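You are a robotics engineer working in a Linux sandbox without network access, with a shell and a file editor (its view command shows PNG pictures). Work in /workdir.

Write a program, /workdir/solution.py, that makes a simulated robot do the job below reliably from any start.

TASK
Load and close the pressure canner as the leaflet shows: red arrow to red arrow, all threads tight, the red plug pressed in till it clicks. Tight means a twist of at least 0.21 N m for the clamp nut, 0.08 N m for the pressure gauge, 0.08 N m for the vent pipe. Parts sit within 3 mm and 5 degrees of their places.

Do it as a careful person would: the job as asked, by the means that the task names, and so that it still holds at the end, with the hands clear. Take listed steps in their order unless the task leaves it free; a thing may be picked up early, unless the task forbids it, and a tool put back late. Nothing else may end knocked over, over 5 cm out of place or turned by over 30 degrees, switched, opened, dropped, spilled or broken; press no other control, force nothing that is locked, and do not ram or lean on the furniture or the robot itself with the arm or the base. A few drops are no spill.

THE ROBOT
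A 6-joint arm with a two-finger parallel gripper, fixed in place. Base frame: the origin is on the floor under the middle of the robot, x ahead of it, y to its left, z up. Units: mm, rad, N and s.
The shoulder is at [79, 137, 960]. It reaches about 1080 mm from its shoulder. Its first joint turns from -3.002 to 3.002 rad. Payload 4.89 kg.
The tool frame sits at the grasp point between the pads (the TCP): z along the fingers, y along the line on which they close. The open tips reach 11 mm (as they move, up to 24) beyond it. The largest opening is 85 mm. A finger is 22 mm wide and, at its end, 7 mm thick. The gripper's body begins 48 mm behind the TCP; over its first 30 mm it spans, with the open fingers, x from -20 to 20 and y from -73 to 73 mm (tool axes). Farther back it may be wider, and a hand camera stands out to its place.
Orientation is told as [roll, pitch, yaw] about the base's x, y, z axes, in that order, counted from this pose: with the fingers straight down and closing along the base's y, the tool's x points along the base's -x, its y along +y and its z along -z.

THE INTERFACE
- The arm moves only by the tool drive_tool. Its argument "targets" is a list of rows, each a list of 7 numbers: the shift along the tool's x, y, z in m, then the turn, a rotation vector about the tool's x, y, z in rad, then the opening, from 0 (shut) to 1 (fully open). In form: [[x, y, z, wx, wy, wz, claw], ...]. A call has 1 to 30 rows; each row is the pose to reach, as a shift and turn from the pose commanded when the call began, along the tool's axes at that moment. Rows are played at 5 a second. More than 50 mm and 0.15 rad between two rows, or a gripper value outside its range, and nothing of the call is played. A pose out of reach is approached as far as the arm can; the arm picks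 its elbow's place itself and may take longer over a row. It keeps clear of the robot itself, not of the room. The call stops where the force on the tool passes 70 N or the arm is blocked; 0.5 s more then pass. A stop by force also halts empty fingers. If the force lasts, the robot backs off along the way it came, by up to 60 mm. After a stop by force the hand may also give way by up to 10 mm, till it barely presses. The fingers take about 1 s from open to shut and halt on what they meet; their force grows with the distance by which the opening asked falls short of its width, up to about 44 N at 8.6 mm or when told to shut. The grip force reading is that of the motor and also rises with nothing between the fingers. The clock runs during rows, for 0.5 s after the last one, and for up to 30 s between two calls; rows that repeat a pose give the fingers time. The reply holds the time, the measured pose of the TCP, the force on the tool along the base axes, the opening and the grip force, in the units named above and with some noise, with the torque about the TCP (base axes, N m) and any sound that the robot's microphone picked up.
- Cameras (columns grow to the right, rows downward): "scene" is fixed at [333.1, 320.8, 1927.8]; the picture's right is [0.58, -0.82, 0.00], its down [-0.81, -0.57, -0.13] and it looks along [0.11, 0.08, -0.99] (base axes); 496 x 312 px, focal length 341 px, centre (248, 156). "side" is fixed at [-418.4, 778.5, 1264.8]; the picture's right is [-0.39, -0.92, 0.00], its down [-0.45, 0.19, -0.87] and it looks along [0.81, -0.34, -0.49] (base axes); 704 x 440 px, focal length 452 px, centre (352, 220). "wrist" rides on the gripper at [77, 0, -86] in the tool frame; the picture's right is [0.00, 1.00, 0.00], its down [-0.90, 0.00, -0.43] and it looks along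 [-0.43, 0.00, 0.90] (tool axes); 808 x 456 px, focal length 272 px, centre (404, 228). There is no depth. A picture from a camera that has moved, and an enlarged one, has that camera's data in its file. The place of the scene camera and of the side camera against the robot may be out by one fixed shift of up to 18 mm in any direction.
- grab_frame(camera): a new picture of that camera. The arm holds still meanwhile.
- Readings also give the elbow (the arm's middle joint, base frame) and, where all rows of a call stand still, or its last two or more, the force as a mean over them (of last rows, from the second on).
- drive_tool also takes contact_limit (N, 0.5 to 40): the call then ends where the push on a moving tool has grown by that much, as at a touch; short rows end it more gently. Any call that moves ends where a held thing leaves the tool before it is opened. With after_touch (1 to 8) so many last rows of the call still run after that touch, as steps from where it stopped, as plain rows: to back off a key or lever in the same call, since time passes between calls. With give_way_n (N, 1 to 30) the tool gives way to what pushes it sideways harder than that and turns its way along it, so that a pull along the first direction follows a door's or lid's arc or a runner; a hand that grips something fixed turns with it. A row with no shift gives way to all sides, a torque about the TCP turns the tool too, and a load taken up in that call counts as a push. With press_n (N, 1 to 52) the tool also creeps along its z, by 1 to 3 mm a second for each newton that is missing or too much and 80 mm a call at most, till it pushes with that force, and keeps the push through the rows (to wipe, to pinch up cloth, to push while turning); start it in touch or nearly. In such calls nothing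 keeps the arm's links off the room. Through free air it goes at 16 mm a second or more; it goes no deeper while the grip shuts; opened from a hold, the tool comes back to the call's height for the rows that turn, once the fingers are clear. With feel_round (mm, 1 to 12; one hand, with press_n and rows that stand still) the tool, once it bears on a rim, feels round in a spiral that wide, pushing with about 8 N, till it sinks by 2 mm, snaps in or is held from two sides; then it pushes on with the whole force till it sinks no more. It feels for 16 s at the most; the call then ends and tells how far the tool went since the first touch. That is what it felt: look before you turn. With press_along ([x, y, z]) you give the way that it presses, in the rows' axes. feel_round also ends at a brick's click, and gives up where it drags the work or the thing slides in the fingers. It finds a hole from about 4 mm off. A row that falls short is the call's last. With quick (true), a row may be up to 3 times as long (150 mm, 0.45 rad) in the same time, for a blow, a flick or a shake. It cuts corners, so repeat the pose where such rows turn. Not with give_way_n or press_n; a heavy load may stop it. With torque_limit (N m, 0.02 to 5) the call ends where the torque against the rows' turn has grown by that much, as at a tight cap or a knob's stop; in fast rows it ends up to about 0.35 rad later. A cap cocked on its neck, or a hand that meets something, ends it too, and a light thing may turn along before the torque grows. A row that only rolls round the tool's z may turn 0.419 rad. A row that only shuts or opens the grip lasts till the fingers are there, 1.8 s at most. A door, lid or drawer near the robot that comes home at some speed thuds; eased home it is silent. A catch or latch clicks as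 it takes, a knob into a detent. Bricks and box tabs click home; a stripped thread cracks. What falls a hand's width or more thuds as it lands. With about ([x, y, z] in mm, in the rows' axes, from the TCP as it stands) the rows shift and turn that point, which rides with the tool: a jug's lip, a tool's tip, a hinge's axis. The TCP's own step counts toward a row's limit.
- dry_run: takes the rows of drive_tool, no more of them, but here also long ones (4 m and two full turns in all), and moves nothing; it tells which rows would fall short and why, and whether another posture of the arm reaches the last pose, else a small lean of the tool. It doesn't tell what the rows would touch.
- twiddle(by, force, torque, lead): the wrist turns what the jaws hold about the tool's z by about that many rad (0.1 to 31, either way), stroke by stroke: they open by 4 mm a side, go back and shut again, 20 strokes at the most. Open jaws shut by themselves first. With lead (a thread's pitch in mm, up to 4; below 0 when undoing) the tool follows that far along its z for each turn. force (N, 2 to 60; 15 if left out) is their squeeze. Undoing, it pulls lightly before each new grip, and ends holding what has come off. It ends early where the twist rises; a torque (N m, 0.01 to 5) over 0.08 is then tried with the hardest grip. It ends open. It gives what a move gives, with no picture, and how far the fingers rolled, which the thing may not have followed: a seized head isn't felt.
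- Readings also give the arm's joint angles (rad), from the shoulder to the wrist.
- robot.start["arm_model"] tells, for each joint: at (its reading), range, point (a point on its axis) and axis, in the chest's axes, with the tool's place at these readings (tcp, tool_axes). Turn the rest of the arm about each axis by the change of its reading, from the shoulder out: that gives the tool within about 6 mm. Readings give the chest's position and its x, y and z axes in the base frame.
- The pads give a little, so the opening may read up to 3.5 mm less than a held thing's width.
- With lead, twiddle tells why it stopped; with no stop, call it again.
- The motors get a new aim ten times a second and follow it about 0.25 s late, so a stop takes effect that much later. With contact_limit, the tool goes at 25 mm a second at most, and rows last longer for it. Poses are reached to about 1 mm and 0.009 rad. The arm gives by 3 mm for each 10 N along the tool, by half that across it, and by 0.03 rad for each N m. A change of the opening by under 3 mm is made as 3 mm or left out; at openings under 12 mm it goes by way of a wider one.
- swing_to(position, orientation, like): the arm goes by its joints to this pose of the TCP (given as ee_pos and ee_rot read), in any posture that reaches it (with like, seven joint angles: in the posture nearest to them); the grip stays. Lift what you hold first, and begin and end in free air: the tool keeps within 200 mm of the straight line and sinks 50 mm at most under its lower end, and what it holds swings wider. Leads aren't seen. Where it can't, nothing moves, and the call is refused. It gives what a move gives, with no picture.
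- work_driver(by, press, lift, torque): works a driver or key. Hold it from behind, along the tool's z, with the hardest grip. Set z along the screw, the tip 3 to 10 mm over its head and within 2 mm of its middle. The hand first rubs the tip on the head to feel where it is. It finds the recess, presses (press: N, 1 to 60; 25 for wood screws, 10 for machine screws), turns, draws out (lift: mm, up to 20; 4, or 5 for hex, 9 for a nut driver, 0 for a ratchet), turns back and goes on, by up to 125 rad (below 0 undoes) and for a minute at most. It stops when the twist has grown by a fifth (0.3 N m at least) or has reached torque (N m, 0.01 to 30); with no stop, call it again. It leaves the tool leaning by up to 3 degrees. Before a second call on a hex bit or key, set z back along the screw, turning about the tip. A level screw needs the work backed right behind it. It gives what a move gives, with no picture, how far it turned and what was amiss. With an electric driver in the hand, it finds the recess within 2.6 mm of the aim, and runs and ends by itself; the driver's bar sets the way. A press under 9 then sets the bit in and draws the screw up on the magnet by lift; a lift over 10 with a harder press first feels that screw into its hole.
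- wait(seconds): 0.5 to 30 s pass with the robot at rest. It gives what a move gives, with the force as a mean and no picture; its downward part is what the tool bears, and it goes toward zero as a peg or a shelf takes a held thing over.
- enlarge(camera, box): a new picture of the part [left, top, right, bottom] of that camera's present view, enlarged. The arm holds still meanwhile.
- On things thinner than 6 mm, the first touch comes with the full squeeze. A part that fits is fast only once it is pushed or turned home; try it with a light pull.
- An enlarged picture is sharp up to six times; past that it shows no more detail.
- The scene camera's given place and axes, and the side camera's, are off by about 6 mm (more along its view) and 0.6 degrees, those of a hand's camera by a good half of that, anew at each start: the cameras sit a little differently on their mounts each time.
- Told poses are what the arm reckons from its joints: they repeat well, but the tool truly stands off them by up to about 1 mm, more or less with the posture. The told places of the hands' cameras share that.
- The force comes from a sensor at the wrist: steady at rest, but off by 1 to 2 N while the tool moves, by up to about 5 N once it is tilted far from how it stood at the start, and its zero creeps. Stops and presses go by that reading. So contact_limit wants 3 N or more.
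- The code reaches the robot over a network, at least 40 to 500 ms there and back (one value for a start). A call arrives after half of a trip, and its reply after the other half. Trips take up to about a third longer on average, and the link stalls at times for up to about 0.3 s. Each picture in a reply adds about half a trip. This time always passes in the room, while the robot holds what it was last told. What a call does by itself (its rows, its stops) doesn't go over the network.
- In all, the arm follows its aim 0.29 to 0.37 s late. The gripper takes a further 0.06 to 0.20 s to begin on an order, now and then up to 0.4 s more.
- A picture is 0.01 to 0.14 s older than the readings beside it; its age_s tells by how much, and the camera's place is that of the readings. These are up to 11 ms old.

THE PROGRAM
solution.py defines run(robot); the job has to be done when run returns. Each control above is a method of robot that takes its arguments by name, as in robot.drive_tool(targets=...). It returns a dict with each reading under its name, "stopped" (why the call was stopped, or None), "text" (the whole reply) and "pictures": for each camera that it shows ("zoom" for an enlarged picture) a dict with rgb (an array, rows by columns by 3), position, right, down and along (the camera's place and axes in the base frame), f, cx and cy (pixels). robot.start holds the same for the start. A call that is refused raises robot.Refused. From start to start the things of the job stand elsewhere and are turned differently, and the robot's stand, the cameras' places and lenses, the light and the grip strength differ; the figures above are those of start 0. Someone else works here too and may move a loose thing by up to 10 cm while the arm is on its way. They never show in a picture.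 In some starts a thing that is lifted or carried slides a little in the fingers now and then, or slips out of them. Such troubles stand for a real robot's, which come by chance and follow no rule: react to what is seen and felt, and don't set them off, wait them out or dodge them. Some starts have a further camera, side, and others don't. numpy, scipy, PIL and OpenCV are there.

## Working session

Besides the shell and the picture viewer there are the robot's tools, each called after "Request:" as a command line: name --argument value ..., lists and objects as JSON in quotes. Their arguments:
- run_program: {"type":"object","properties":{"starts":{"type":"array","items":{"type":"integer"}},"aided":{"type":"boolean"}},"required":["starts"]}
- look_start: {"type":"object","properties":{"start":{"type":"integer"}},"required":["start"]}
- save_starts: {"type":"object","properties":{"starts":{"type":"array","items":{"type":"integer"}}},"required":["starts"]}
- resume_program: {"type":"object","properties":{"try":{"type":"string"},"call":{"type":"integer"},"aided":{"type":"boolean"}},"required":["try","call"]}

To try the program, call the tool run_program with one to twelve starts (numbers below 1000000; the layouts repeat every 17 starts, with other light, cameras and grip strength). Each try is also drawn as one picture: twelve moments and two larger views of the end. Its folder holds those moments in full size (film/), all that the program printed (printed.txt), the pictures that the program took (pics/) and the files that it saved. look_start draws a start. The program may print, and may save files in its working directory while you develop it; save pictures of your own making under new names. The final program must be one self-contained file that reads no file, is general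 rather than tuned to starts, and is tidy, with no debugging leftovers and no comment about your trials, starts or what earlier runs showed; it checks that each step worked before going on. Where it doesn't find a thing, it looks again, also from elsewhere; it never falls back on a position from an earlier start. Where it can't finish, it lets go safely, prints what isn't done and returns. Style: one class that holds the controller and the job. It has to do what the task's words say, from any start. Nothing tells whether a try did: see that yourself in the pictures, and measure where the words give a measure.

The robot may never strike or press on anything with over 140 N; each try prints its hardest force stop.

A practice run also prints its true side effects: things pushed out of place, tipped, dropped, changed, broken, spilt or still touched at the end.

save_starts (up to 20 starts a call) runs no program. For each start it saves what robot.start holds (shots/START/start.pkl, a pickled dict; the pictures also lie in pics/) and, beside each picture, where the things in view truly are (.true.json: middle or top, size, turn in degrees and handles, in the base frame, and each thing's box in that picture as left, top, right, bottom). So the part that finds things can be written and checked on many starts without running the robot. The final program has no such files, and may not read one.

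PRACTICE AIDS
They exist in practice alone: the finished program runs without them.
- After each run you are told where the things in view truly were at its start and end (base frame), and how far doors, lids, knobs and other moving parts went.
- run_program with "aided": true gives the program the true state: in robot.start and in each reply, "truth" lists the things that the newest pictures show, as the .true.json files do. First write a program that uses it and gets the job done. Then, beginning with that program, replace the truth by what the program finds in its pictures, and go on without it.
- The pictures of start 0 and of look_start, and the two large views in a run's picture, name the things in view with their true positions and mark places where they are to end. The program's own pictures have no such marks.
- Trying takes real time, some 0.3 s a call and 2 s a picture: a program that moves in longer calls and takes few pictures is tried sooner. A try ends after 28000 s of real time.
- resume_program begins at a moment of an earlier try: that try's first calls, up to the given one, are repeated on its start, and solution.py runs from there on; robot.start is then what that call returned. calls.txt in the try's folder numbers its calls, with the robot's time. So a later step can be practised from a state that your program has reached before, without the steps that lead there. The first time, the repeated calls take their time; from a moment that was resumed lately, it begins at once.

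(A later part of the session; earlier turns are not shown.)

```bash
cd /workdir && ls && wc -l src/* dev.py
```

```text
build.py
cal.pkl
dev.py
dims.py
dims2.py
dims3.py
lib.py
lib2.py
load.py
m.py
mont.py
motion.py
pics
runs
shots
solution.py
src
start0
sub.py
t_cal.py
t_col.py
t_det.py
t_plan.py
t_x.py
tri.py
truths.py
v
   11 src/0_head.py
   75 src/a_geometry.py
  101 src/b_shapes.py
  124 src/c_parts.py
  131 src/d_vision.py
  189 src/e_detect.py
  178 src/f_arm.py
  252 src/g_eyes.py
  346 src/h_job.py
   87 dev.py
 1494 total
```

```bash
cd /workdir && cat src/0_head* src/a_geometry* src/b_shapes* src/c_parts*
```

```text
"""Loads and closes a pressure canner with one arm, guided by the wrist camera and the force sensor.

Every part has a small model of its edges and colours. The models are fitted to pictures to find the parts, to see
how they sit in the fingers and to check them in their places. Lengths are in mm, angles in rad. A frame is a 4 x 4
pose. A step that goes wrong raises RuntimeError and is tried again from a fresh look.
"""
import cv2
import numpy as np
from scipy.spatial import ConvexHull
from scipy.spatial.transform import Rotation

UP = np.array([0.0, 0.0, 1.0])
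TOOL_DOWN = np.diag([-1.0, 1.0, -1.0])


# ---------------------------------------------------------------- geometry

def unit(v):
    v = np.asarray(v, float)
    return v / np.maximum(np.linalg.norm(v, axis=-1, keepdims=True), 1e-9)


def dot(a, b):
    return np.sum(a * b, axis=-1)


def wrap(angle, period=2 * np.pi):
    return (angle + period / 2) % period - period / 2


def polar(radius, angle, z=0.0):
    return np.stack(np.broadcast_arrays(radius * np.cos(angle), radius * np.sin(angle), z), -1)


def turn(vector):
    return Rotation.from_rotvec(vector).as_matrix()


def turn_of(axes):
    return Rotation.from_matrix(axes).as_rotvec()


def turn_between(a, b):
    """The shortest turn that takes the direction a to b."""
    normal = np.cross(a, b)
    return turn(unit(normal) * np.arctan2(np.linalg.norm(normal), a @ b))


def pose(position=(0, 0, 0), axes=np.eye(3)):
    frame = np.eye(4)
    frame[:3, :3], frame[:3, 3] = axes, position
    return frame


def inverse(frame):
    return pose(-frame[:3, 3] @ frame[:3, :3], frame[:3, :3].T)


def apply(frame, points):
    return np.asarray(points, float) @ frame[:3, :3].T + frame[:3, 3]


def shifted(frame, shift):
    return pose(frame[:3, 3] + shift, frame[:3, :3])


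def spun(frame, angle):
    return frame @ pose(axes=turn(angle * UP))


def tilt_of(frame):
    return np.arccos(np.clip(frame[2, 2], -1, 1))


def yaw_of(frame):
    return np.arctan2(frame[1, 0], frame[0, 0])


def gap(a, b):
    """The level distance between two frames."""
    return np.linalg.norm(a[:2, 3] - b[:2, 3])


def ramp(x, low, high):
    return np.clip((x - low) / (high - low), 0, 1)


# ---------------------------------------------------------------- shapes of the parts
# A shape is a set of tables in the part's own frame (origin under its middle, z up):
#   edges   point, tangent, the normals of the two faces that meet there, radius of rounding
#   skin    point, normal, colour class
#   blocks  upright cylinders (x, y, bottom, top, radius) that hide things and stand in the way

TABLE, LIGHT, CREAM, DARK, RED, BRASS, GOLD, WOOD, STEEL = range(9)


def table(*columns):
    """Columns side by side; single values and single vectors are repeated in every row."""
    columns = [np.atleast_2d(np.asarray(c, float)) for c in columns]
    rows = max(len(c) for c in columns)
    return np.hstack([np.broadcast_to(c, (rows, c.shape[1])) for c in columns])


def angles(count):
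    return (np.arange(count) + 0.5) * 2 * np.pi / count


def circle(radius, z, at=(0, 0, 0), where=None):
    """A circle drawn on an upward face."""
    a = angles(int(np.clip(radius * 2, 12, 96))) if where is None else where
    return {"edges": table(polar(radius, a, z) + at, polar(1, a + np.pi / 2), UP, UP, 0)}


def lines(*corners, normals=(UP, UP), count=5):
    """Straight edges from corner to corner."""
    corners, along = np.array(corners, float), (np.arange(count)[:, None] + 0.5) / count
    return {"edges": np.vstack([table(a + along * (b - a), unit(b - a), *normals, 0)
                                for a, b in zip(corners, corners[1:])])}


def paint(colour, radius, z, at=(0, 0, 0), count=12, normal=UP):
    """A ring of points of one colour on a level face."""
    return {"skin": table(polar(radius, angles(count), z) + at, normal, colour)}


def drum(radius, bottom, top, colour=None, at=(0, 0, 0), rounding=(0, 0), lobes=0.0):
    """An upright cylinder with rounded ends, or with ten lobes of the given height."""
    a = angles(60 if lobes else int(np.clip(radius * 2, 12, 96)))
    reach = radius + lobes * np.cos(10 * a)
    tangent = unit(polar(reach, a + np.pi / 2) - polar(10 * lobes * np.sin(10 * a), a))
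    out = np.cross(tangent, UP)
    edges = [table(polar(reach - r, a, z - side * r) + at, tangent, out, side * UP, r)
             for z, side, r in ((bottom, -1, rounding[0]), (top, 1, rounding[1]))]
    levels = np.linspace(bottom + rounding[0], top - rounding[1], 7)[1:-1]
    if not lobes:
        edges += [table(polar(0, 0, levels) + at, UP, polar(1, q), polar(1, q + np.pi / 2), radius) for q in angles(4)]
    shape = {"edges": np.vstack(edges), **block(radius - lobes, bottom + rounding[0], top - rounding[1], at)}
    if colour is not None:
        a = angles(12)
        shape["skin"] = np.vstack([table(polar(radius, a, z) + at, polar(1, a), colour) for z in levels[[0, -1]]])
    return shape


def prism(corners, bottom, top, colour):
    """An upright prism over a polygon whose corners run anticlockwise."""
    corners = np.array(corners, float)
    sides = np.roll(corners, -1, 0) - corners
    outs = unit(np.cross(sides, UP))
    pieces = []
    for k, (a, side, out) in enumerate(zip(corners, sides, outs)):
        count = int(np.clip(np.linalg.norm(side) / 8, 4, 16))
        pieces += [lines(a + z * UP, a + side + z * UP, normals=(out, face), count=count)
                   for z, face in ((bottom, -UP), (top, UP))]
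        pieces.append(lines(a + bottom * UP, a + top * UP, normals=(out, outs[k - 1])))
        pieces += [{"skin": table(a + side * s + UP * (bottom + h * (top - bottom)), out, colour)}
                   for s in (0.3, 0.7) for h in (0.25, 0.75)]
    return join(*pieces)


def hexagon(flats, bottom, top):
    return join(prism(polar(flats / np.sqrt(3), angles(6)), bottom, top, BRASS), block(flats / 2, bottom, top))


def block(radius, bottom, top, at=(0, 0, 0)):
    return {"blocks": table(at[0], at[1], bottom, top, radius)}


def arrow(tip, base, half, z):
    corners = np.array([[0, tip, z], [-half, base, z], [half, base, z]])
    inner = 0.5 * corners + 0.5 * corners.mean(0)
    return join(lines(*corners, corners[0]), {"skin": table(np.tile(inner, (3, 1)), UP, RED)})


def join(*pieces):
    return {key: np.vstack([np.empty((0, width))] + [p[key] for p in pieces if key in p])
            for key, width in (("edges", 13), ("skin", 7), ("blocks", 5))}



def carried(shape, frame):
    """The edges and blocks of an upright shape, as seen from the outside of its frame."""
    edges, blocks = shape["edges"].copy(), shape["blocks"].copy()
    edges[:, :12] = (edges[:, :12].reshape(-1, 3) @ frame[:3, :3].T).reshape(-1, 12)
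    edges[:, :3] += frame[:3, 3]
    blocks[:, :3] = apply(frame, blocks[:, :3])
    blocks[:, 3] += blocks[:, 2] - shape["blocks"][:, 2]
    return {"edges": edges, "blocks": blocks}

STUDS = polar(118.5, angles(4))
RINGS = polar(51.9, angles(4))
BOSSES = dict(zip(("gauge", "pipe", "plug"), polar(63.8, np.radians([90, -30, 210]))))
POT_RIM, POT_FLOOR, STUD_TOP, LID_SEAT = 104.0, 6.2, 131.0, 97.8
RACK_PLATE, LUG_TOP, BOSS_TOP, STEM, HOLDER_TOP = 5.0, 17.7, 33.6, 8.0, 20.0


def pot_shape():
    rim = angles(96)
    rim = rim[(abs(wrap(rim - np.pi / 4, np.pi / 2)) > 0.14) & (abs(wrap(rim + np.pi / 2)) > 0.19)]
    tab = [(-15.8, -108, 102.5), (-15.8, -128.7, 102.5), (15.8, -128.7, 102.5), (15.8, -108, 102.5)]
    handles = [(side * x, y, 0) for side in (-1, 1) for x, y in ((112, -28), (126, -20), (126, 0), (126, 20), (112, 28))]
    return join(circle(106, POT_RIM, where=rim), circle(95.1, POT_RIM), lines(*tab), arrow(-109.4, -128.7, 12, 102.5),
                paint(LIGHT, 100.5, POT_RIM, count=24), block(105, 0, POT_FLOOR), block(18, 95, 103, (0, -116, 0)),
                *[block(5.5, 0, POT_RIM - 0.5, at) for at in polar(100.5, angles(80))],
                *[join(drum(3.3, POT_RIM, STUD_TOP, at=at), block(14, 88, 103, at)) for at in STUDS],
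                *[block(13, 62, 84, at) for at in handles])


def lid_shape():
    lugs = [join(drum(14.6, 7.8, LUG_TOP, at=at), circle(6.2, LUG_TOP, at), paint(LIGHT, 10.5, LUG_TOP, at, 4))
            for at in STUDS]
    bosses = [join(drum(12, 24, BOSS_TOP, at=at), circle(6, BOSS_TOP, at)) for at in BOSSES.values()]
    return join(drum(104.6, 6.2, 17.6), *lugs, *bosses, drum(19.5, 33, 53, rounding=(2.6, 2.6)),
                arrow(-80.5, -62.8, 10.9, 24), paint(LIGHT, 92, 21), paint(DARK, 10, 53), block(75, 17, 23))


def rack_shape():
    square = angles(4) + np.pi / 4
    spots = np.vstack([at + polar(14, square) for at in RINGS] + [polar(59.9, square), polar(75.9, square)])
    return join(circle(89, RACK_PLATE), drum(10.7, 68, 88, rounding=(2.3, 2.3)), block(88, 0, RACK_PLATE),
                *[circle(3.8, RACK_PLATE, at) for at in spots], *[circle(31.4, 19, at, angles(24)) for at in RINGS],
                {"skin": table(spots + RACK_PLATE * UP, UP, DARK)}, paint(DARK, 4, 88, count=6),
                *[paint(LIGHT, 14, RACK_PLATE, at, 4) for at in RINGS], paint(LIGHT, 85, RACK_PLATE))


def holder_shape():
    spots = [(x, y, 20) for x in (-14, 14) for y in np.linspace(-88, 88, 9)]
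    blocks = [block(11.5, 0, 20, (x, y)) for x in (-11.5, 11.5) for y in np.linspace(-85, 85, 19)]
    return join(prism([(22.5, -95, 0), (22.5, 95, 0), (-22.5, 95, 0), (-22.5, -95, 0)], 0, 20, STEEL),
                {"skin": table(spots * 2, UP, WOOD)}, *[circle(5.3, 20, (0, y, 0)) for y in (-65, 0, 65)], *blocks)


# keys:   a colour that gives the part away, a point amid that colour, and the least and greatest radius of the patch
# period: the turn about its axis after which the part looks the same (0: round)
# rests:  the tilts (degrees) at which it can lie
# grip:   the height and width of the place where the fingers take it, and the lowest height their tips may reach
PARTS = {
    "pot": dict(shape=pot_shape(), keys=[(RED, (0, -122, 102.5), 2.5, 9)], period=360, rests=[0], count=1),
    "lid": dict(shape=lid_shape(), keys=[(RED, (0, -69, 24), 2.5, 9)], period=360, rests=[0], count=1,
                grip=(43, 39, 33)),
    "rack": dict(shape=rack_shape(), keys=[(DARK, (0, 0, 80), 7, 17)], period=90, rests=[0], count=1,
                 grip=(78, 21.5, 65)),
    "jar": dict(shape=join(circle(19.2, 70), drum(24.4, 56.2, 70, GOLD, rounding=(0, 1.8)),
                           drum(26.6, 0, 53.3, rounding=(3, 4)), paint(CREAM, 12, 70), paint(GOLD, 21.5, 70),
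                           {"skin": drum(26.6, -2, 60, RED)["skin"]}),
                keys=[(CREAM, (0, 0, 70), 10, 27), (RED, (0, 0, 28), 7, 30)], period=0, rests=[0, 90], count=4,
                grip=(63, 49, 54)),
    "holder": dict(shape=holder_shape(), keys=[(WOOD, (0, 0, 15), 14, 32)], period=180, rests=[0], count=1),
    "gauge": dict(shape=join(drum(22.1, 21.8, 42, STEEL, rounding=(1, 2.7)), circle(19.9, 42), hexagon(18.2, STEM, 21.8),
                             drum(4.6, 0, STEM), paint(LIGHT, 8, 42), paint(LIGHT, 15, 42)),
                  keys=[(LIGHT, (0, 0, 42), 6, 25), (BRASS, (0, 0, 13), 3.5, 13)], period=60, rests=[0, 53, 180], count=1,
                  grip=(32, 44.5, 20)),
    "pipe": dict(shape=join(drum(4.5, 0, STEM, BRASS), hexagon(20.6, STEM, 21.8),
                            drum(3.9, 21.8, 44, BRASS, rounding=(0, 2)), paint(BRASS, 7, 21.8, count=6)),
                 keys=[(BRASS, (0, 0, 15), 6, 15)], period=60, rests=[90, 65, 0], count=1, grip=(15, 23, 4.5)),
    "nut": dict(shape=join(drum(14.8, 5, 17, DARK, lobes=0.6), circle(5, 17), drum(11, 0, 5), paint(DARK, 10, 17),
                           paint(DARK, 8, 0, normal=-UP)),
                keys=[(DARK, (0, 0, 12), 7, 20)], period=36, rests=[0, 180, 90], count=4, grip=(11, 30.5, 3.5)),
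    "weight": dict(shape=join(drum(15.7, 18.5, 26, DARK, rounding=(0, 1.5)), drum(15.5, 0, 18.5, STEEL),
                              paint(DARK, 5, 26), paint(DARK, 12, 26)),
                   keys=[(DARK, (0, 0, 24), 3, 20)], period=0, rests=[0, 90, 180], count=1, grip=(15, 31.5, 6)),
    "plug": dict(shape=join(drum(10.4, STEM, 21, RED, rounding=(1.4, 2.4)), drum(4.5, 0, STEM, RED), paint(RED, 5, 21),
                            paint(RED, 7.5, STEM, normal=-UP)),
                 keys=[(RED, (0, 0, 15), 5.5, 14)], period=0, rests=[0, 55, 90, 180], count=1, grip=(14.5, 21, 10)),
}


# The steps of the leaflet in their order; the nuts are taken crosswise.
# base:   the part that carries it
# places: where its origin belongs in the base's frame
# turns:  its turns there, if they matter
# hover:  a height over its place at which it is clear of the base
# rest:   the height over its place to which it goes by itself
# twist:  the torque (N m) to which a thread is tightened, with a margin over what counts as tight
# tips:   the height on the part to which the fingertips reach while they turn it
FITTED = {name: boss + (BOSS_TOP - STEM) * UP for name, boss in BOSSES.items()}
SEATS = {
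    "rack": dict(base="pot", places=[POT_FLOOR * UP], turns=np.arange(4) * np.pi / 2, hover=140, rest=0),
    "jar": dict(base="rack", places=RINGS + RACK_PLATE * UP, hover=135, rest=0),
    "lid": dict(base="pot", places=[LID_SEAT * UP], turns=[0], hover=45, rest=0),
    "nut": dict(base="pot", places=STUDS[[0, 2, 1, 3]] + (LID_SEAT + LUG_TOP) * UP, hover=27, rest=7.5, twist=0.33, tips=4),
    "gauge": dict(base="lid", places=[FITTED["gauge"]], hover=20, rest=4, twist=0.14, tips=22),
    "pipe": dict(base="lid", places=[FITTED["pipe"]], hover=20, rest=4, twist=0.14, tips=10.5),
    "plug": dict(base="lid", places=[FITTED["plug"]], hover=20, rest=4),
    "weight": dict(base="lid", places=[FITTED["pipe"] + 21.8 * UP], hover=34, rest=0),
}
PITCH = 1.25


# ---------------------------------------------------------------- the hand

FULL_OPENING = 85.0
HAND_BALLS = np.array([[77, 0, -92, 22], [45, 0, -105, 22], [0, 0, -105, 42], [0, 0, -150, 45], [0, 0, -200, 45]])


def tip_reach(opening):
    """How far the fingertips stand beyond the TCP; the fingers swing on links."""
    return 11 + np.sqrt(57.5 ** 2 - (opening / 2 - 5.5) ** 2) - 44


def finger_pieces(opening):
    """The convex pieces of both fingers, each as a cloud of points in the tool frame."""
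    face = np.array([opening / 2, tip_reach(opening)])
    profiles = [(11, face + [(0, 0), (7.2, 0), (0, -38), (7.2, -38)]),
                (8, face + [(7, -3), (16, -3), (7, -42), (15, -42)]),
                (19.5, [face + (1, -42), face + (13, -42), (7, -80), (21, -80)]),
                (14, [face + (13, -42), face + (32, -48), (21, -80), (69, -85)]),
                (37, [(0, -66), (36, -66), (0, -85), (38, -85)])]
    x, across, back = (g.reshape(-1, 1) for g in np.meshgrid(np.linspace(-1, 1, 5), [0, 0.5, 1], np.linspace(0, 1, 5)))
    weights = np.hstack([(1 - across) * (1 - back), across * (1 - back), (1 - across) * back, across * back])
    return [np.hstack([x * half, weights @ np.array(corners)]) * (1, side, 1)
            for half, corners in profiles for side in (-1, 1)]
```

```bash
cd /workdir && cat src/d_vision* src/e_detect*
```

```text
# ---------------------------------------------------------------- pictures
# A view is a picture with its camera: "rgb", "frame" (x right, y down, z along the line of sight),
# "f", "centre", and "free", which is false where the hand or its load hides the scene.

def project(view, points):
    """Pixels and depths of points."""
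    local = (points - view["frame"][:3, 3]) @ view["frame"][:3, :3]
    depth = np.maximum(local[..., 2], 1.0)
    return view["centre"] + view["f"] * local[..., :2] / depth[..., None], depth


def on_level(view, pixels, z):
    """Where the rays through the pixels meet the level z."""
    slope = (np.asarray(pixels, float) - view["centre"]) / view["f"]
    rays = np.concatenate([slope, np.ones_like(slope[..., :1])], -1) @ view["frame"][:3, :3].T
    eye = view["frame"][:3, 3]
    return eye + rays * (z - eye[2]) / np.minimum(rays[..., 2:], -0.05)


def free_pixels(view, clouds):
    """The mask of a view's pixels that none of these convex clouds of points hides."""
    hidden = np.zeros(view["rgb"].shape[:2], np.uint8)
    for cloud in clouds:
        cv2.fillConvexPoly(hidden, cv2.convexHull(np.int32(np.clip(project(view, cloud)[0], -3e4, 3e4))), 1)
    return np.float32(cv2.dilate(hidden, np.ones((5, 5))) == 0)


def sample(image, pixels):
    """The image's values at an array of pixels (rows by columns by 2); zero outside the image."""
    return cv2.remap(image, pixels.astype(np.float32), None, cv2.INTER_LINEAR)


def in_sight(view, points):
    return sample(view["free"], project(view, points)[0][None])[0] > 0.99


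def unhidden(blocks, points, eye):
    """Which points have no block between them and the eye."""
    ray = (eye - points)[:, None]
    start = points[:, None, :2] - blocks[:, :2]
    rise = np.where(abs(ray[..., 2]) < 1e-6, 1e-6, ray[..., 2])
    ends = np.stack([blocks[:, 2] + 0.3 - points[:, 2:], blocks[:, 3] - 0.3 - points[:, 2:]]) / rise
    first, last = np.clip(ends.min(0), 0, 1), np.clip(ends.max(0), 0, 1)
    nearest = np.clip(-dot(start, ray[..., :2]) / (dot(ray[..., :2], ray[..., :2]) + 1e-9), first, last)
    miss = np.linalg.norm(start + nearest[..., None] * ray[..., :2], axis=-1)
    return ~np.any((last > first) & (miss < blocks[:, 4] - 0.4), axis=1)


def outline(shape, frame, view):
    """The points and tangents of a shape's edges that show in a view, and which of its edges they are."""
    eye = apply(inverse(frame), view["frame"][:3, 3])
    core, tangent, one, other, radius = np.split(shape["edges"], [3, 6, 9, 12], axis=1)
    sharp, points = radius[:, 0] == 0, core
    for _ in range(3):
        sight = unit(eye - points)
        a, b = dot(one, sight), dot(other, sight)
        points = core + radius * unit(abs(b)[:, None] * one + abs(a)[:, None] * other)
    shown = np.where(sharp, np.maximum(a, b) > 0.08, a * b < 0) & unhidden(shape["blocks"], points, eye)
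    points = apply(frame, points)
    shown &= in_sight(view, points)
    return points[shown], tangent[shown] @ frame[:3, :3].T, shown


def find_edges(view, points, tangents, reach):
    """Looks across each expected edge for the picture's edge, at most reach mm away.

    Gives how far off it lies (mm), how clear it is (0 to 1) and the direction in space in which that counts."""
    pixels, depth = project(view, points)
    along = unit(project(view, points + 0.1 * tangents)[0] - pixels)
    across = along[:, ::-1] * [1, -1]
    scale = view["f"] / depth
    step = max(0.6, reach * np.median(scale) / 9)
    offsets = np.arange(-11, 12)
    blur = round(0.6 * step, 1)
    if blur not in view["blurred"]:
        view["blurred"][blur] = cv2.GaussianBlur(np.sqrt(view["rgb"].astype(np.float32) + 8), (0, 0), blur)
    grid = pixels[:, None] + step * offsets[:, None] * across[:, None]
    profile = sum(sample(view["blurred"][blur], grid + k * (step + 0.6) * along[:, None]) for k in (-1, 0, 1)) / 3
    change = np.linalg.norm(profile[:, 2:] - profile[:, :-2], axis=-1)
    change *= sample(view["free"], grid[:, 2:]) * sample(view["free"], grid[:, :-2]) > 0.99
    left, middle, right = change[:, :-2], change[:, 1:-1], change[:, 2:]
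    clear = middle / (middle + 1.0) * (middle >= left) * (middle > right) * (left * right > 0)
    best = np.argmax(clear * np.exp(-0.5 * (offsets[2:-2] / 7) ** 2), axis=1)
    left, middle, right, clear = (x[np.arange(len(best)), best] for x in (left, middle, right, clear))
    offset = offsets[2:-2][best] + np.clip(0.5 * (right - left) / (2 * middle - left - right + 1e-6), -0.5, 0.5)
    lean = dot(across, pixels - view["centre"]) / view["f"]
    direction = np.column_stack([across, -lean]) @ view["frame"][:3, :3].T
    return offset * step / scale, ramp(clear, 0.15, 0.6), direction


def fit(shape, frame, views, doubt, reaches=(5, 3, 2, 1.2, 0.8), axes=np.eye(3), mount_doubt=1e-6):
    """Moves a shape till its edges lie on those of the views.

    doubt: how far the given frame may be out, along and about the axes (mm, rad). With mount_doubt the views'
    cameras are corrected too, all by one shift and turn. Gives the frame, the share of the edges that were
    found in place, and the cameras' correction."""
    middle = shape["edges"][:, :3].mean(0)
    stiffness = 1 / np.concatenate([doubt, np.broadcast_to(mount_doubt, 6)]) ** 2
    total, mount, support = np.zeros(12), np.eye(4), 0.0
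    for reach in reaches:
        rows, misses, weights, grains = [], [], [], []
        centre = apply(frame, middle)
        for view in views:
            view = dict(view, frame=view["frame"] @ mount)
            points, tangents, _ = outline(shape, frame, view)
            if len(points) < 8:
                continue
            miss, weight, way = find_edges(view, points, tangents, reach)
            eye, camera = view["frame"][:3, 3], view["frame"][:3, :3]
            rows.append(np.hstack([way @ axes, np.cross(points - centre, way) @ axes,
                                   -way @ camera, -np.cross(points - eye, way) @ camera]))
            misses.append(miss)
            weights.append(weight)
            grains.append(project(view, points)[1] / view["f"])
        if not rows:
            return frame, 0.0, mount
        rows, misses, weights, grains = (np.concatenate(x) for x in (rows, misses, weights, grains))
        noise = np.maximum(0.3 * reach, 0.6 * grains)
        change = np.zeros(12)
        for _ in range(5):
            trust = weights / (1 + ((misses - rows @ change) / noise) ** 2) ** 2 / (1.5 * noise) ** 2
            change = np.linalg.solve(rows.T @ (trust[:, None] * rows) + np.diag(stiffness),
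                                     rows.T @ (trust * misses) - stiffness * total)
        total += change
        rotation = turn(axes @ change[3:6])
        frame = pose(centre + axes @ change[:3] - rotation @ centre, rotation) @ frame
        mount = mount @ pose(change[6:9], turn(change[9:]))
        support = np.mean(weights * (abs(misses - rows @ change) < 0.3 + grains))
    return frame, support, mount


def colour_classes(rgb, table_colour):
    """For each pixel, how well it fits each colour class. The table's blue serves as the white balance."""
    image = cv2.GaussianBlur(rgb.astype(np.float32), (0, 0), 0.7) * np.float32([0.6, 0.72, 0.795] / table_colour)
    red, green, blue = cv2.split(image)
    bright = (red + green + blue) / 3
    warm, ruddy = (red - blue) / (red + blue + 0.03), (red - green) / (red + green + 0.03)
    plain = ramp(warm, 0.14, 0.07)
    grey = plain * ramp(warm, -0.11, -0.06)
    yellow = ramp(ruddy - 0.55 * warm, 0.02, -0.04)
    return np.stack([ramp(warm, -0.05, -0.1) * ramp(bright, 0.2, 0.35),
                     grey * ramp(bright, 0.48, 0.64),
                     ramp(warm, -0.07, -0.02) * ramp(warm, 0.21, 0.15) * ramp(bright, 0.48, 0.64),
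                     np.maximum(grey * ramp(bright, 0.7, 0.55), plain * ramp(bright, 0.35, 0.25)),
                     ramp(ruddy, 0.08, 0.18) * (1 - yellow),
                     yellow * ramp(warm, 0.21, 0.34),
                     yellow * ramp(warm, 0.07, 0.15),
                     ramp(warm, 0.08, 0.14) * ramp(warm, 0.38, 0.3) * ramp(ruddy, 0.14, 0.1) * ramp(bright, 0.4, 0.6),
                     ramp(warm, 0.3, 0.15)])


def table_colour_of(rgb, otherwise):
    """The median colour of the blue table top, if the picture shows enough of it."""
    pixels = rgb.reshape(-1, 3)[::7].astype(float)
    red, green, blue = (pixels / otherwise).T
    bluish = pixels[(blue > 0.88 * red) & (blue > 0.92 * green) & (pixels[:, 2] > 60)]
    return np.median(bluish, axis=0) if len(bluish) > 0.08 * len(pixels) else otherwise


def table_region(classes):
    """The part of a picture that the table top spans, with whatever stands on it."""
    blue = cv2.morphologyEx(np.uint8(classes[TABLE] > 0.7), cv2.MORPH_OPEN, np.ones((9, 9)))
    _, labels, stats, _ = cv2.connectedComponentsWithStats(blue)
    areas = stats[:, cv2.CC_STAT_AREA] * (np.arange(len(stats)) > 0)
    points = cv2.findNonZero(np.uint8(areas > max(0.05 * areas.max(), 1))[labels])
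    region = np.zeros_like(blue)
    if points is not None:
        cv2.fillConvexPoly(region, cv2.convexHull(points), 1)
    return region


def patches(view, colour, level, least, most):
    """Pixels amid patches of a colour whose inscribed radius (mm, at that level) lies between least and most."""
    mask = cv2.morphologyEx(np.uint8(view["classes"][colour] * view["free"] > 0.5), cv2.MORPH_CLOSE, np.ones((3, 3)))
    count, labels, stats, _ = cv2.connectedComponentsWithStats(1 - mask)
    grain = (view["frame"][2, 3] - level) / view["f"]
    mask |= np.uint8(stats[:, cv2.CC_STAT_AREA] * grain ** 2 < 200)[labels]
    depth = cv2.distanceTransform(mask, cv2.DIST_L2, 5)
    rows, columns = np.nonzero((depth >= cv2.dilate(depth, np.ones((5, 5))) - 0.3) & (depth > 1.5) & (view["region"] > 0))
    pixels = np.column_stack([columns, rows])
    points = on_level(view, pixels, level)
    radii = depth[rows, columns] * project(view, points)[1] / view["f"]
    kept = []
    for k in np.argsort(-radii):
        if least < radii[k] < most and all(np.linalg.norm(points[k] - points[j]) > max(9, least) for j in kept):
            kept.append(k)
    return pixels[kept]


def hull_points(shape):
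    """Points that span a shape."""
    if "hull" not in shape:
        rims = [polar(radius, angles(12), z) + (x, y, 0) for x, y, *levels, radius in shape["blocks"] for z in levels]
        points = np.vstack([shape["edges"][:, :3], *rims])
        shape["hull"] = points[ConvexHull(points).vertices]
    return shape["hull"]


def span(kind, frame):
    return apply(frame, hull_points(PARTS[kind]["shape"]))


def middle_of(kind, frame):
    return apply(frame, hull_points(PARTS[kind]["shape"])[:, 2].max() / 2 * UP)


def colour_match(kind, frame, view, slack):
    """How well a part's colours, and the bare table round it, match the view; with the best frame within slack."""
    shape = PARTS[kind]["shape"]
    eye = apply(inverse(frame), view["frame"][:3, 3])
    points, normals, colours = np.split(shape["skin"], [3, 6], axis=1)
    facing = dot(unit(eye - points), normals)
    shown = (facing > 0.15) & unhidden(shape["blocks"][:12], points, eye)
    points = apply(frame, points[shown])
    if len(points) < 6:
        return 0.0, frame
    pixels, depth = project(view, points)
    grain = depth.mean() / view["f"]
    rim, ways = project(view, span(kind, frame))[0], polar(1, angles(16))[:, :2]
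    around = rim[np.argmax(rim @ ways.T, axis=0)] + ways * (3.5 / grain + 1)
    steps = np.arange(-slack, slack + 1, 2)
    shifts = np.stack(np.meshgrid(steps, steps), -1).reshape(-1, 2) / grain

    def look_up(places):
        places = np.rint(shifts[:, None] + places).astype(int)
        height, width = view["free"].shape
        row, column = np.clip(places[..., 1], 0, height - 1), np.clip(places[..., 0], 0, width - 1)
        return row, column, view["free"][row, column] * (row == places[..., 1]) * (column == places[..., 0])

    row, column, free = look_up(pixels)
    colours = colours[shown, 0].astype(int)
    weight = facing[shown] * np.where(colours == STEEL, 0.2, 1.0)
    inside = (view["classes"][colours, row, column] * free + 0.4 * (1 - free)) @ weight / weight.sum()
    row, column, free = look_up(around)
    bare = np.maximum(view["classes"][TABLE, row, column], 0.8 * view["classes"][WOOD, row, column] * (kind in BOSSES))
    outside = np.mean(bare * free + 0.6 * (1 - free), axis=1)
    score = inside ** 2 * (0.3 + 0.7 * outside) - 1e-3 * np.linalg.norm(shifts, axis=1) * grain
    best = np.argmax(score)
    ends = on_level(view, [pixels.mean(0), pixels.mean(0) + shifts[best]], points[:, 2].mean())
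    return score[best], shifted(frame, ends[1] - ends[0])


def resting_frames(kind, tilt):
    """The ways in which a part can lie at the origin with that tilt (degrees)."""
    part = PARTS[kind]
    if tilt not in part:
        headings = angles(16) if tilt % 180 else np.radians(np.arange(0, part["period"] * (part["period"] > 60) + 1, 6))
        frames = [pose(axes=turn(heading * UP) @ turn([0, np.radians(tilt), 0])) for heading in headings]
        part[tilt] = [shifted(frame, -span(kind, frame)[:, 2].min() * UP) for frame in frames]
    return part[tilt]


def guesses(kind, view, level, near=None):
    """Frames in which a part that rests on that level would explain a patch of its colour: (score, frame)."""
    part = PARTS[kind]
    for colour, key, least, most in part["keys"]:
        for pixel in patches(view, colour, level + key[2], least, most):
            if near is not None and np.linalg.norm((on_level(view, pixel, level + key[2]) - near)[:2]) > 130:
                continue
            for tilt, lift in [(tilt, 0) for tilt in part["rests"]] + [(0, HOLDER_TOP - STEM)] * (kind in BOSSES):
                matches = []
                for frame in resting_frames(kind, tilt):
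                    anchor = apply(frame, key)
                    frame = shifted(frame, on_level(view, pixel, level + lift + anchor[2]) - anchor)
                    matches.append(colour_match(kind, frame, view, 6))
                matches.sort(key=lambda match: -match[0])
                yield from (match for match in matches[:4 if tilt % 180 else 1] if match[0] > 0.22)


def fit_part(kind, frame, views, level=4.0, height=1.0, reaches=(6, 4, 2.5, 1.5, 1)):
    """fit() for a part at rest: an upright one stays upright; one with lobes or corners is tried in other turns."""
    period, lean = np.radians(PARTS[kind]["period"]), 1e-4 if abs(frame[2, 2]) > 0.995 else 0.12
    spins = np.arange(3) * period / 3 if 0 < period < 1.1 else [0]
    return max((fit(PARTS[kind]["shape"], spun(frame, spin), views, [level, level, height, lean, lean, 0.2], reaches)[:2]
                for spin in spins), key=lambda result: result[1])


def rate(kind, frame, views):
    """Fits a guess to the nearest views that show it. Gives its score and the fitted frame."""
    middle = middle_of(kind, frame)
    views = [view for view in views if in_sight(view, middle[None])[0]]
    views = sorted(views, key=lambda view: np.linalg.norm(view["frame"][:3, 3] - middle) / view["f"])[:3]
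    if not views:
        return 0.0, frame
    frame, support = fit_part(kind, frame, views, height=1.5)
    colours = sorted(colour_match(kind, frame, view, 0)[0] for view in views)
    usual = abs(np.degrees(tilt_of(frame)) - PARTS[kind]["rests"][0]) < 12
    return np.mean(colours[-2:]) * support * (1 if usual else 0.85), frame


def overlap(one, other):
    """Whether two things would fill the same room."""
    for a, b in ((one, other), (other, one)):
        middle = apply(inverse(a["frame"]), middle_of(b["kind"], b["frame"]))
        x, y, _, top, radius = PARTS[a["kind"]]["shape"]["blocks"].T
        lodged = a["kind"] == "holder" and b["kind"] in BOSSES
        if not lodged and np.any((np.hypot(middle[0] - x, middle[1] - y) < radius + 6) & (middle[2] > -12)
                                 & (middle[2] < top.max() + 12)):
            return True
    return False


def detect(views, kinds, level, near=None):
    """The things of these kinds that the views show on that level, the clearest first."""
    found = []
    for kind in kinds:
        tried = []
        ranked = sorted((guess for view in views for guess in guesses(kind, view, level, near)), key=lambda g: -g[0])
        for _, frame in ranked:
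            fresh = all(np.linalg.norm((frame - old)[:3, 3]) > 6 or frame[:3, 2] @ old[:3, 2] < 0.9 for old in tried)
            if fresh and sum(gap(frame, old) < 45 for old in tried) < 14 and len(tried) < 40:
                tried.append(frame)
                score, frame = rate(kind, frame, views)
                found.append({"kind": kind, "frame": frame, "score": score})
    kept = []
    for thing in sorted(found, key=lambda thing: -thing["score"]):
        if thing["score"] > 0.2 and not any(overlap(thing, other) for other in kept):
            kept.append(thing)
    return kept
```

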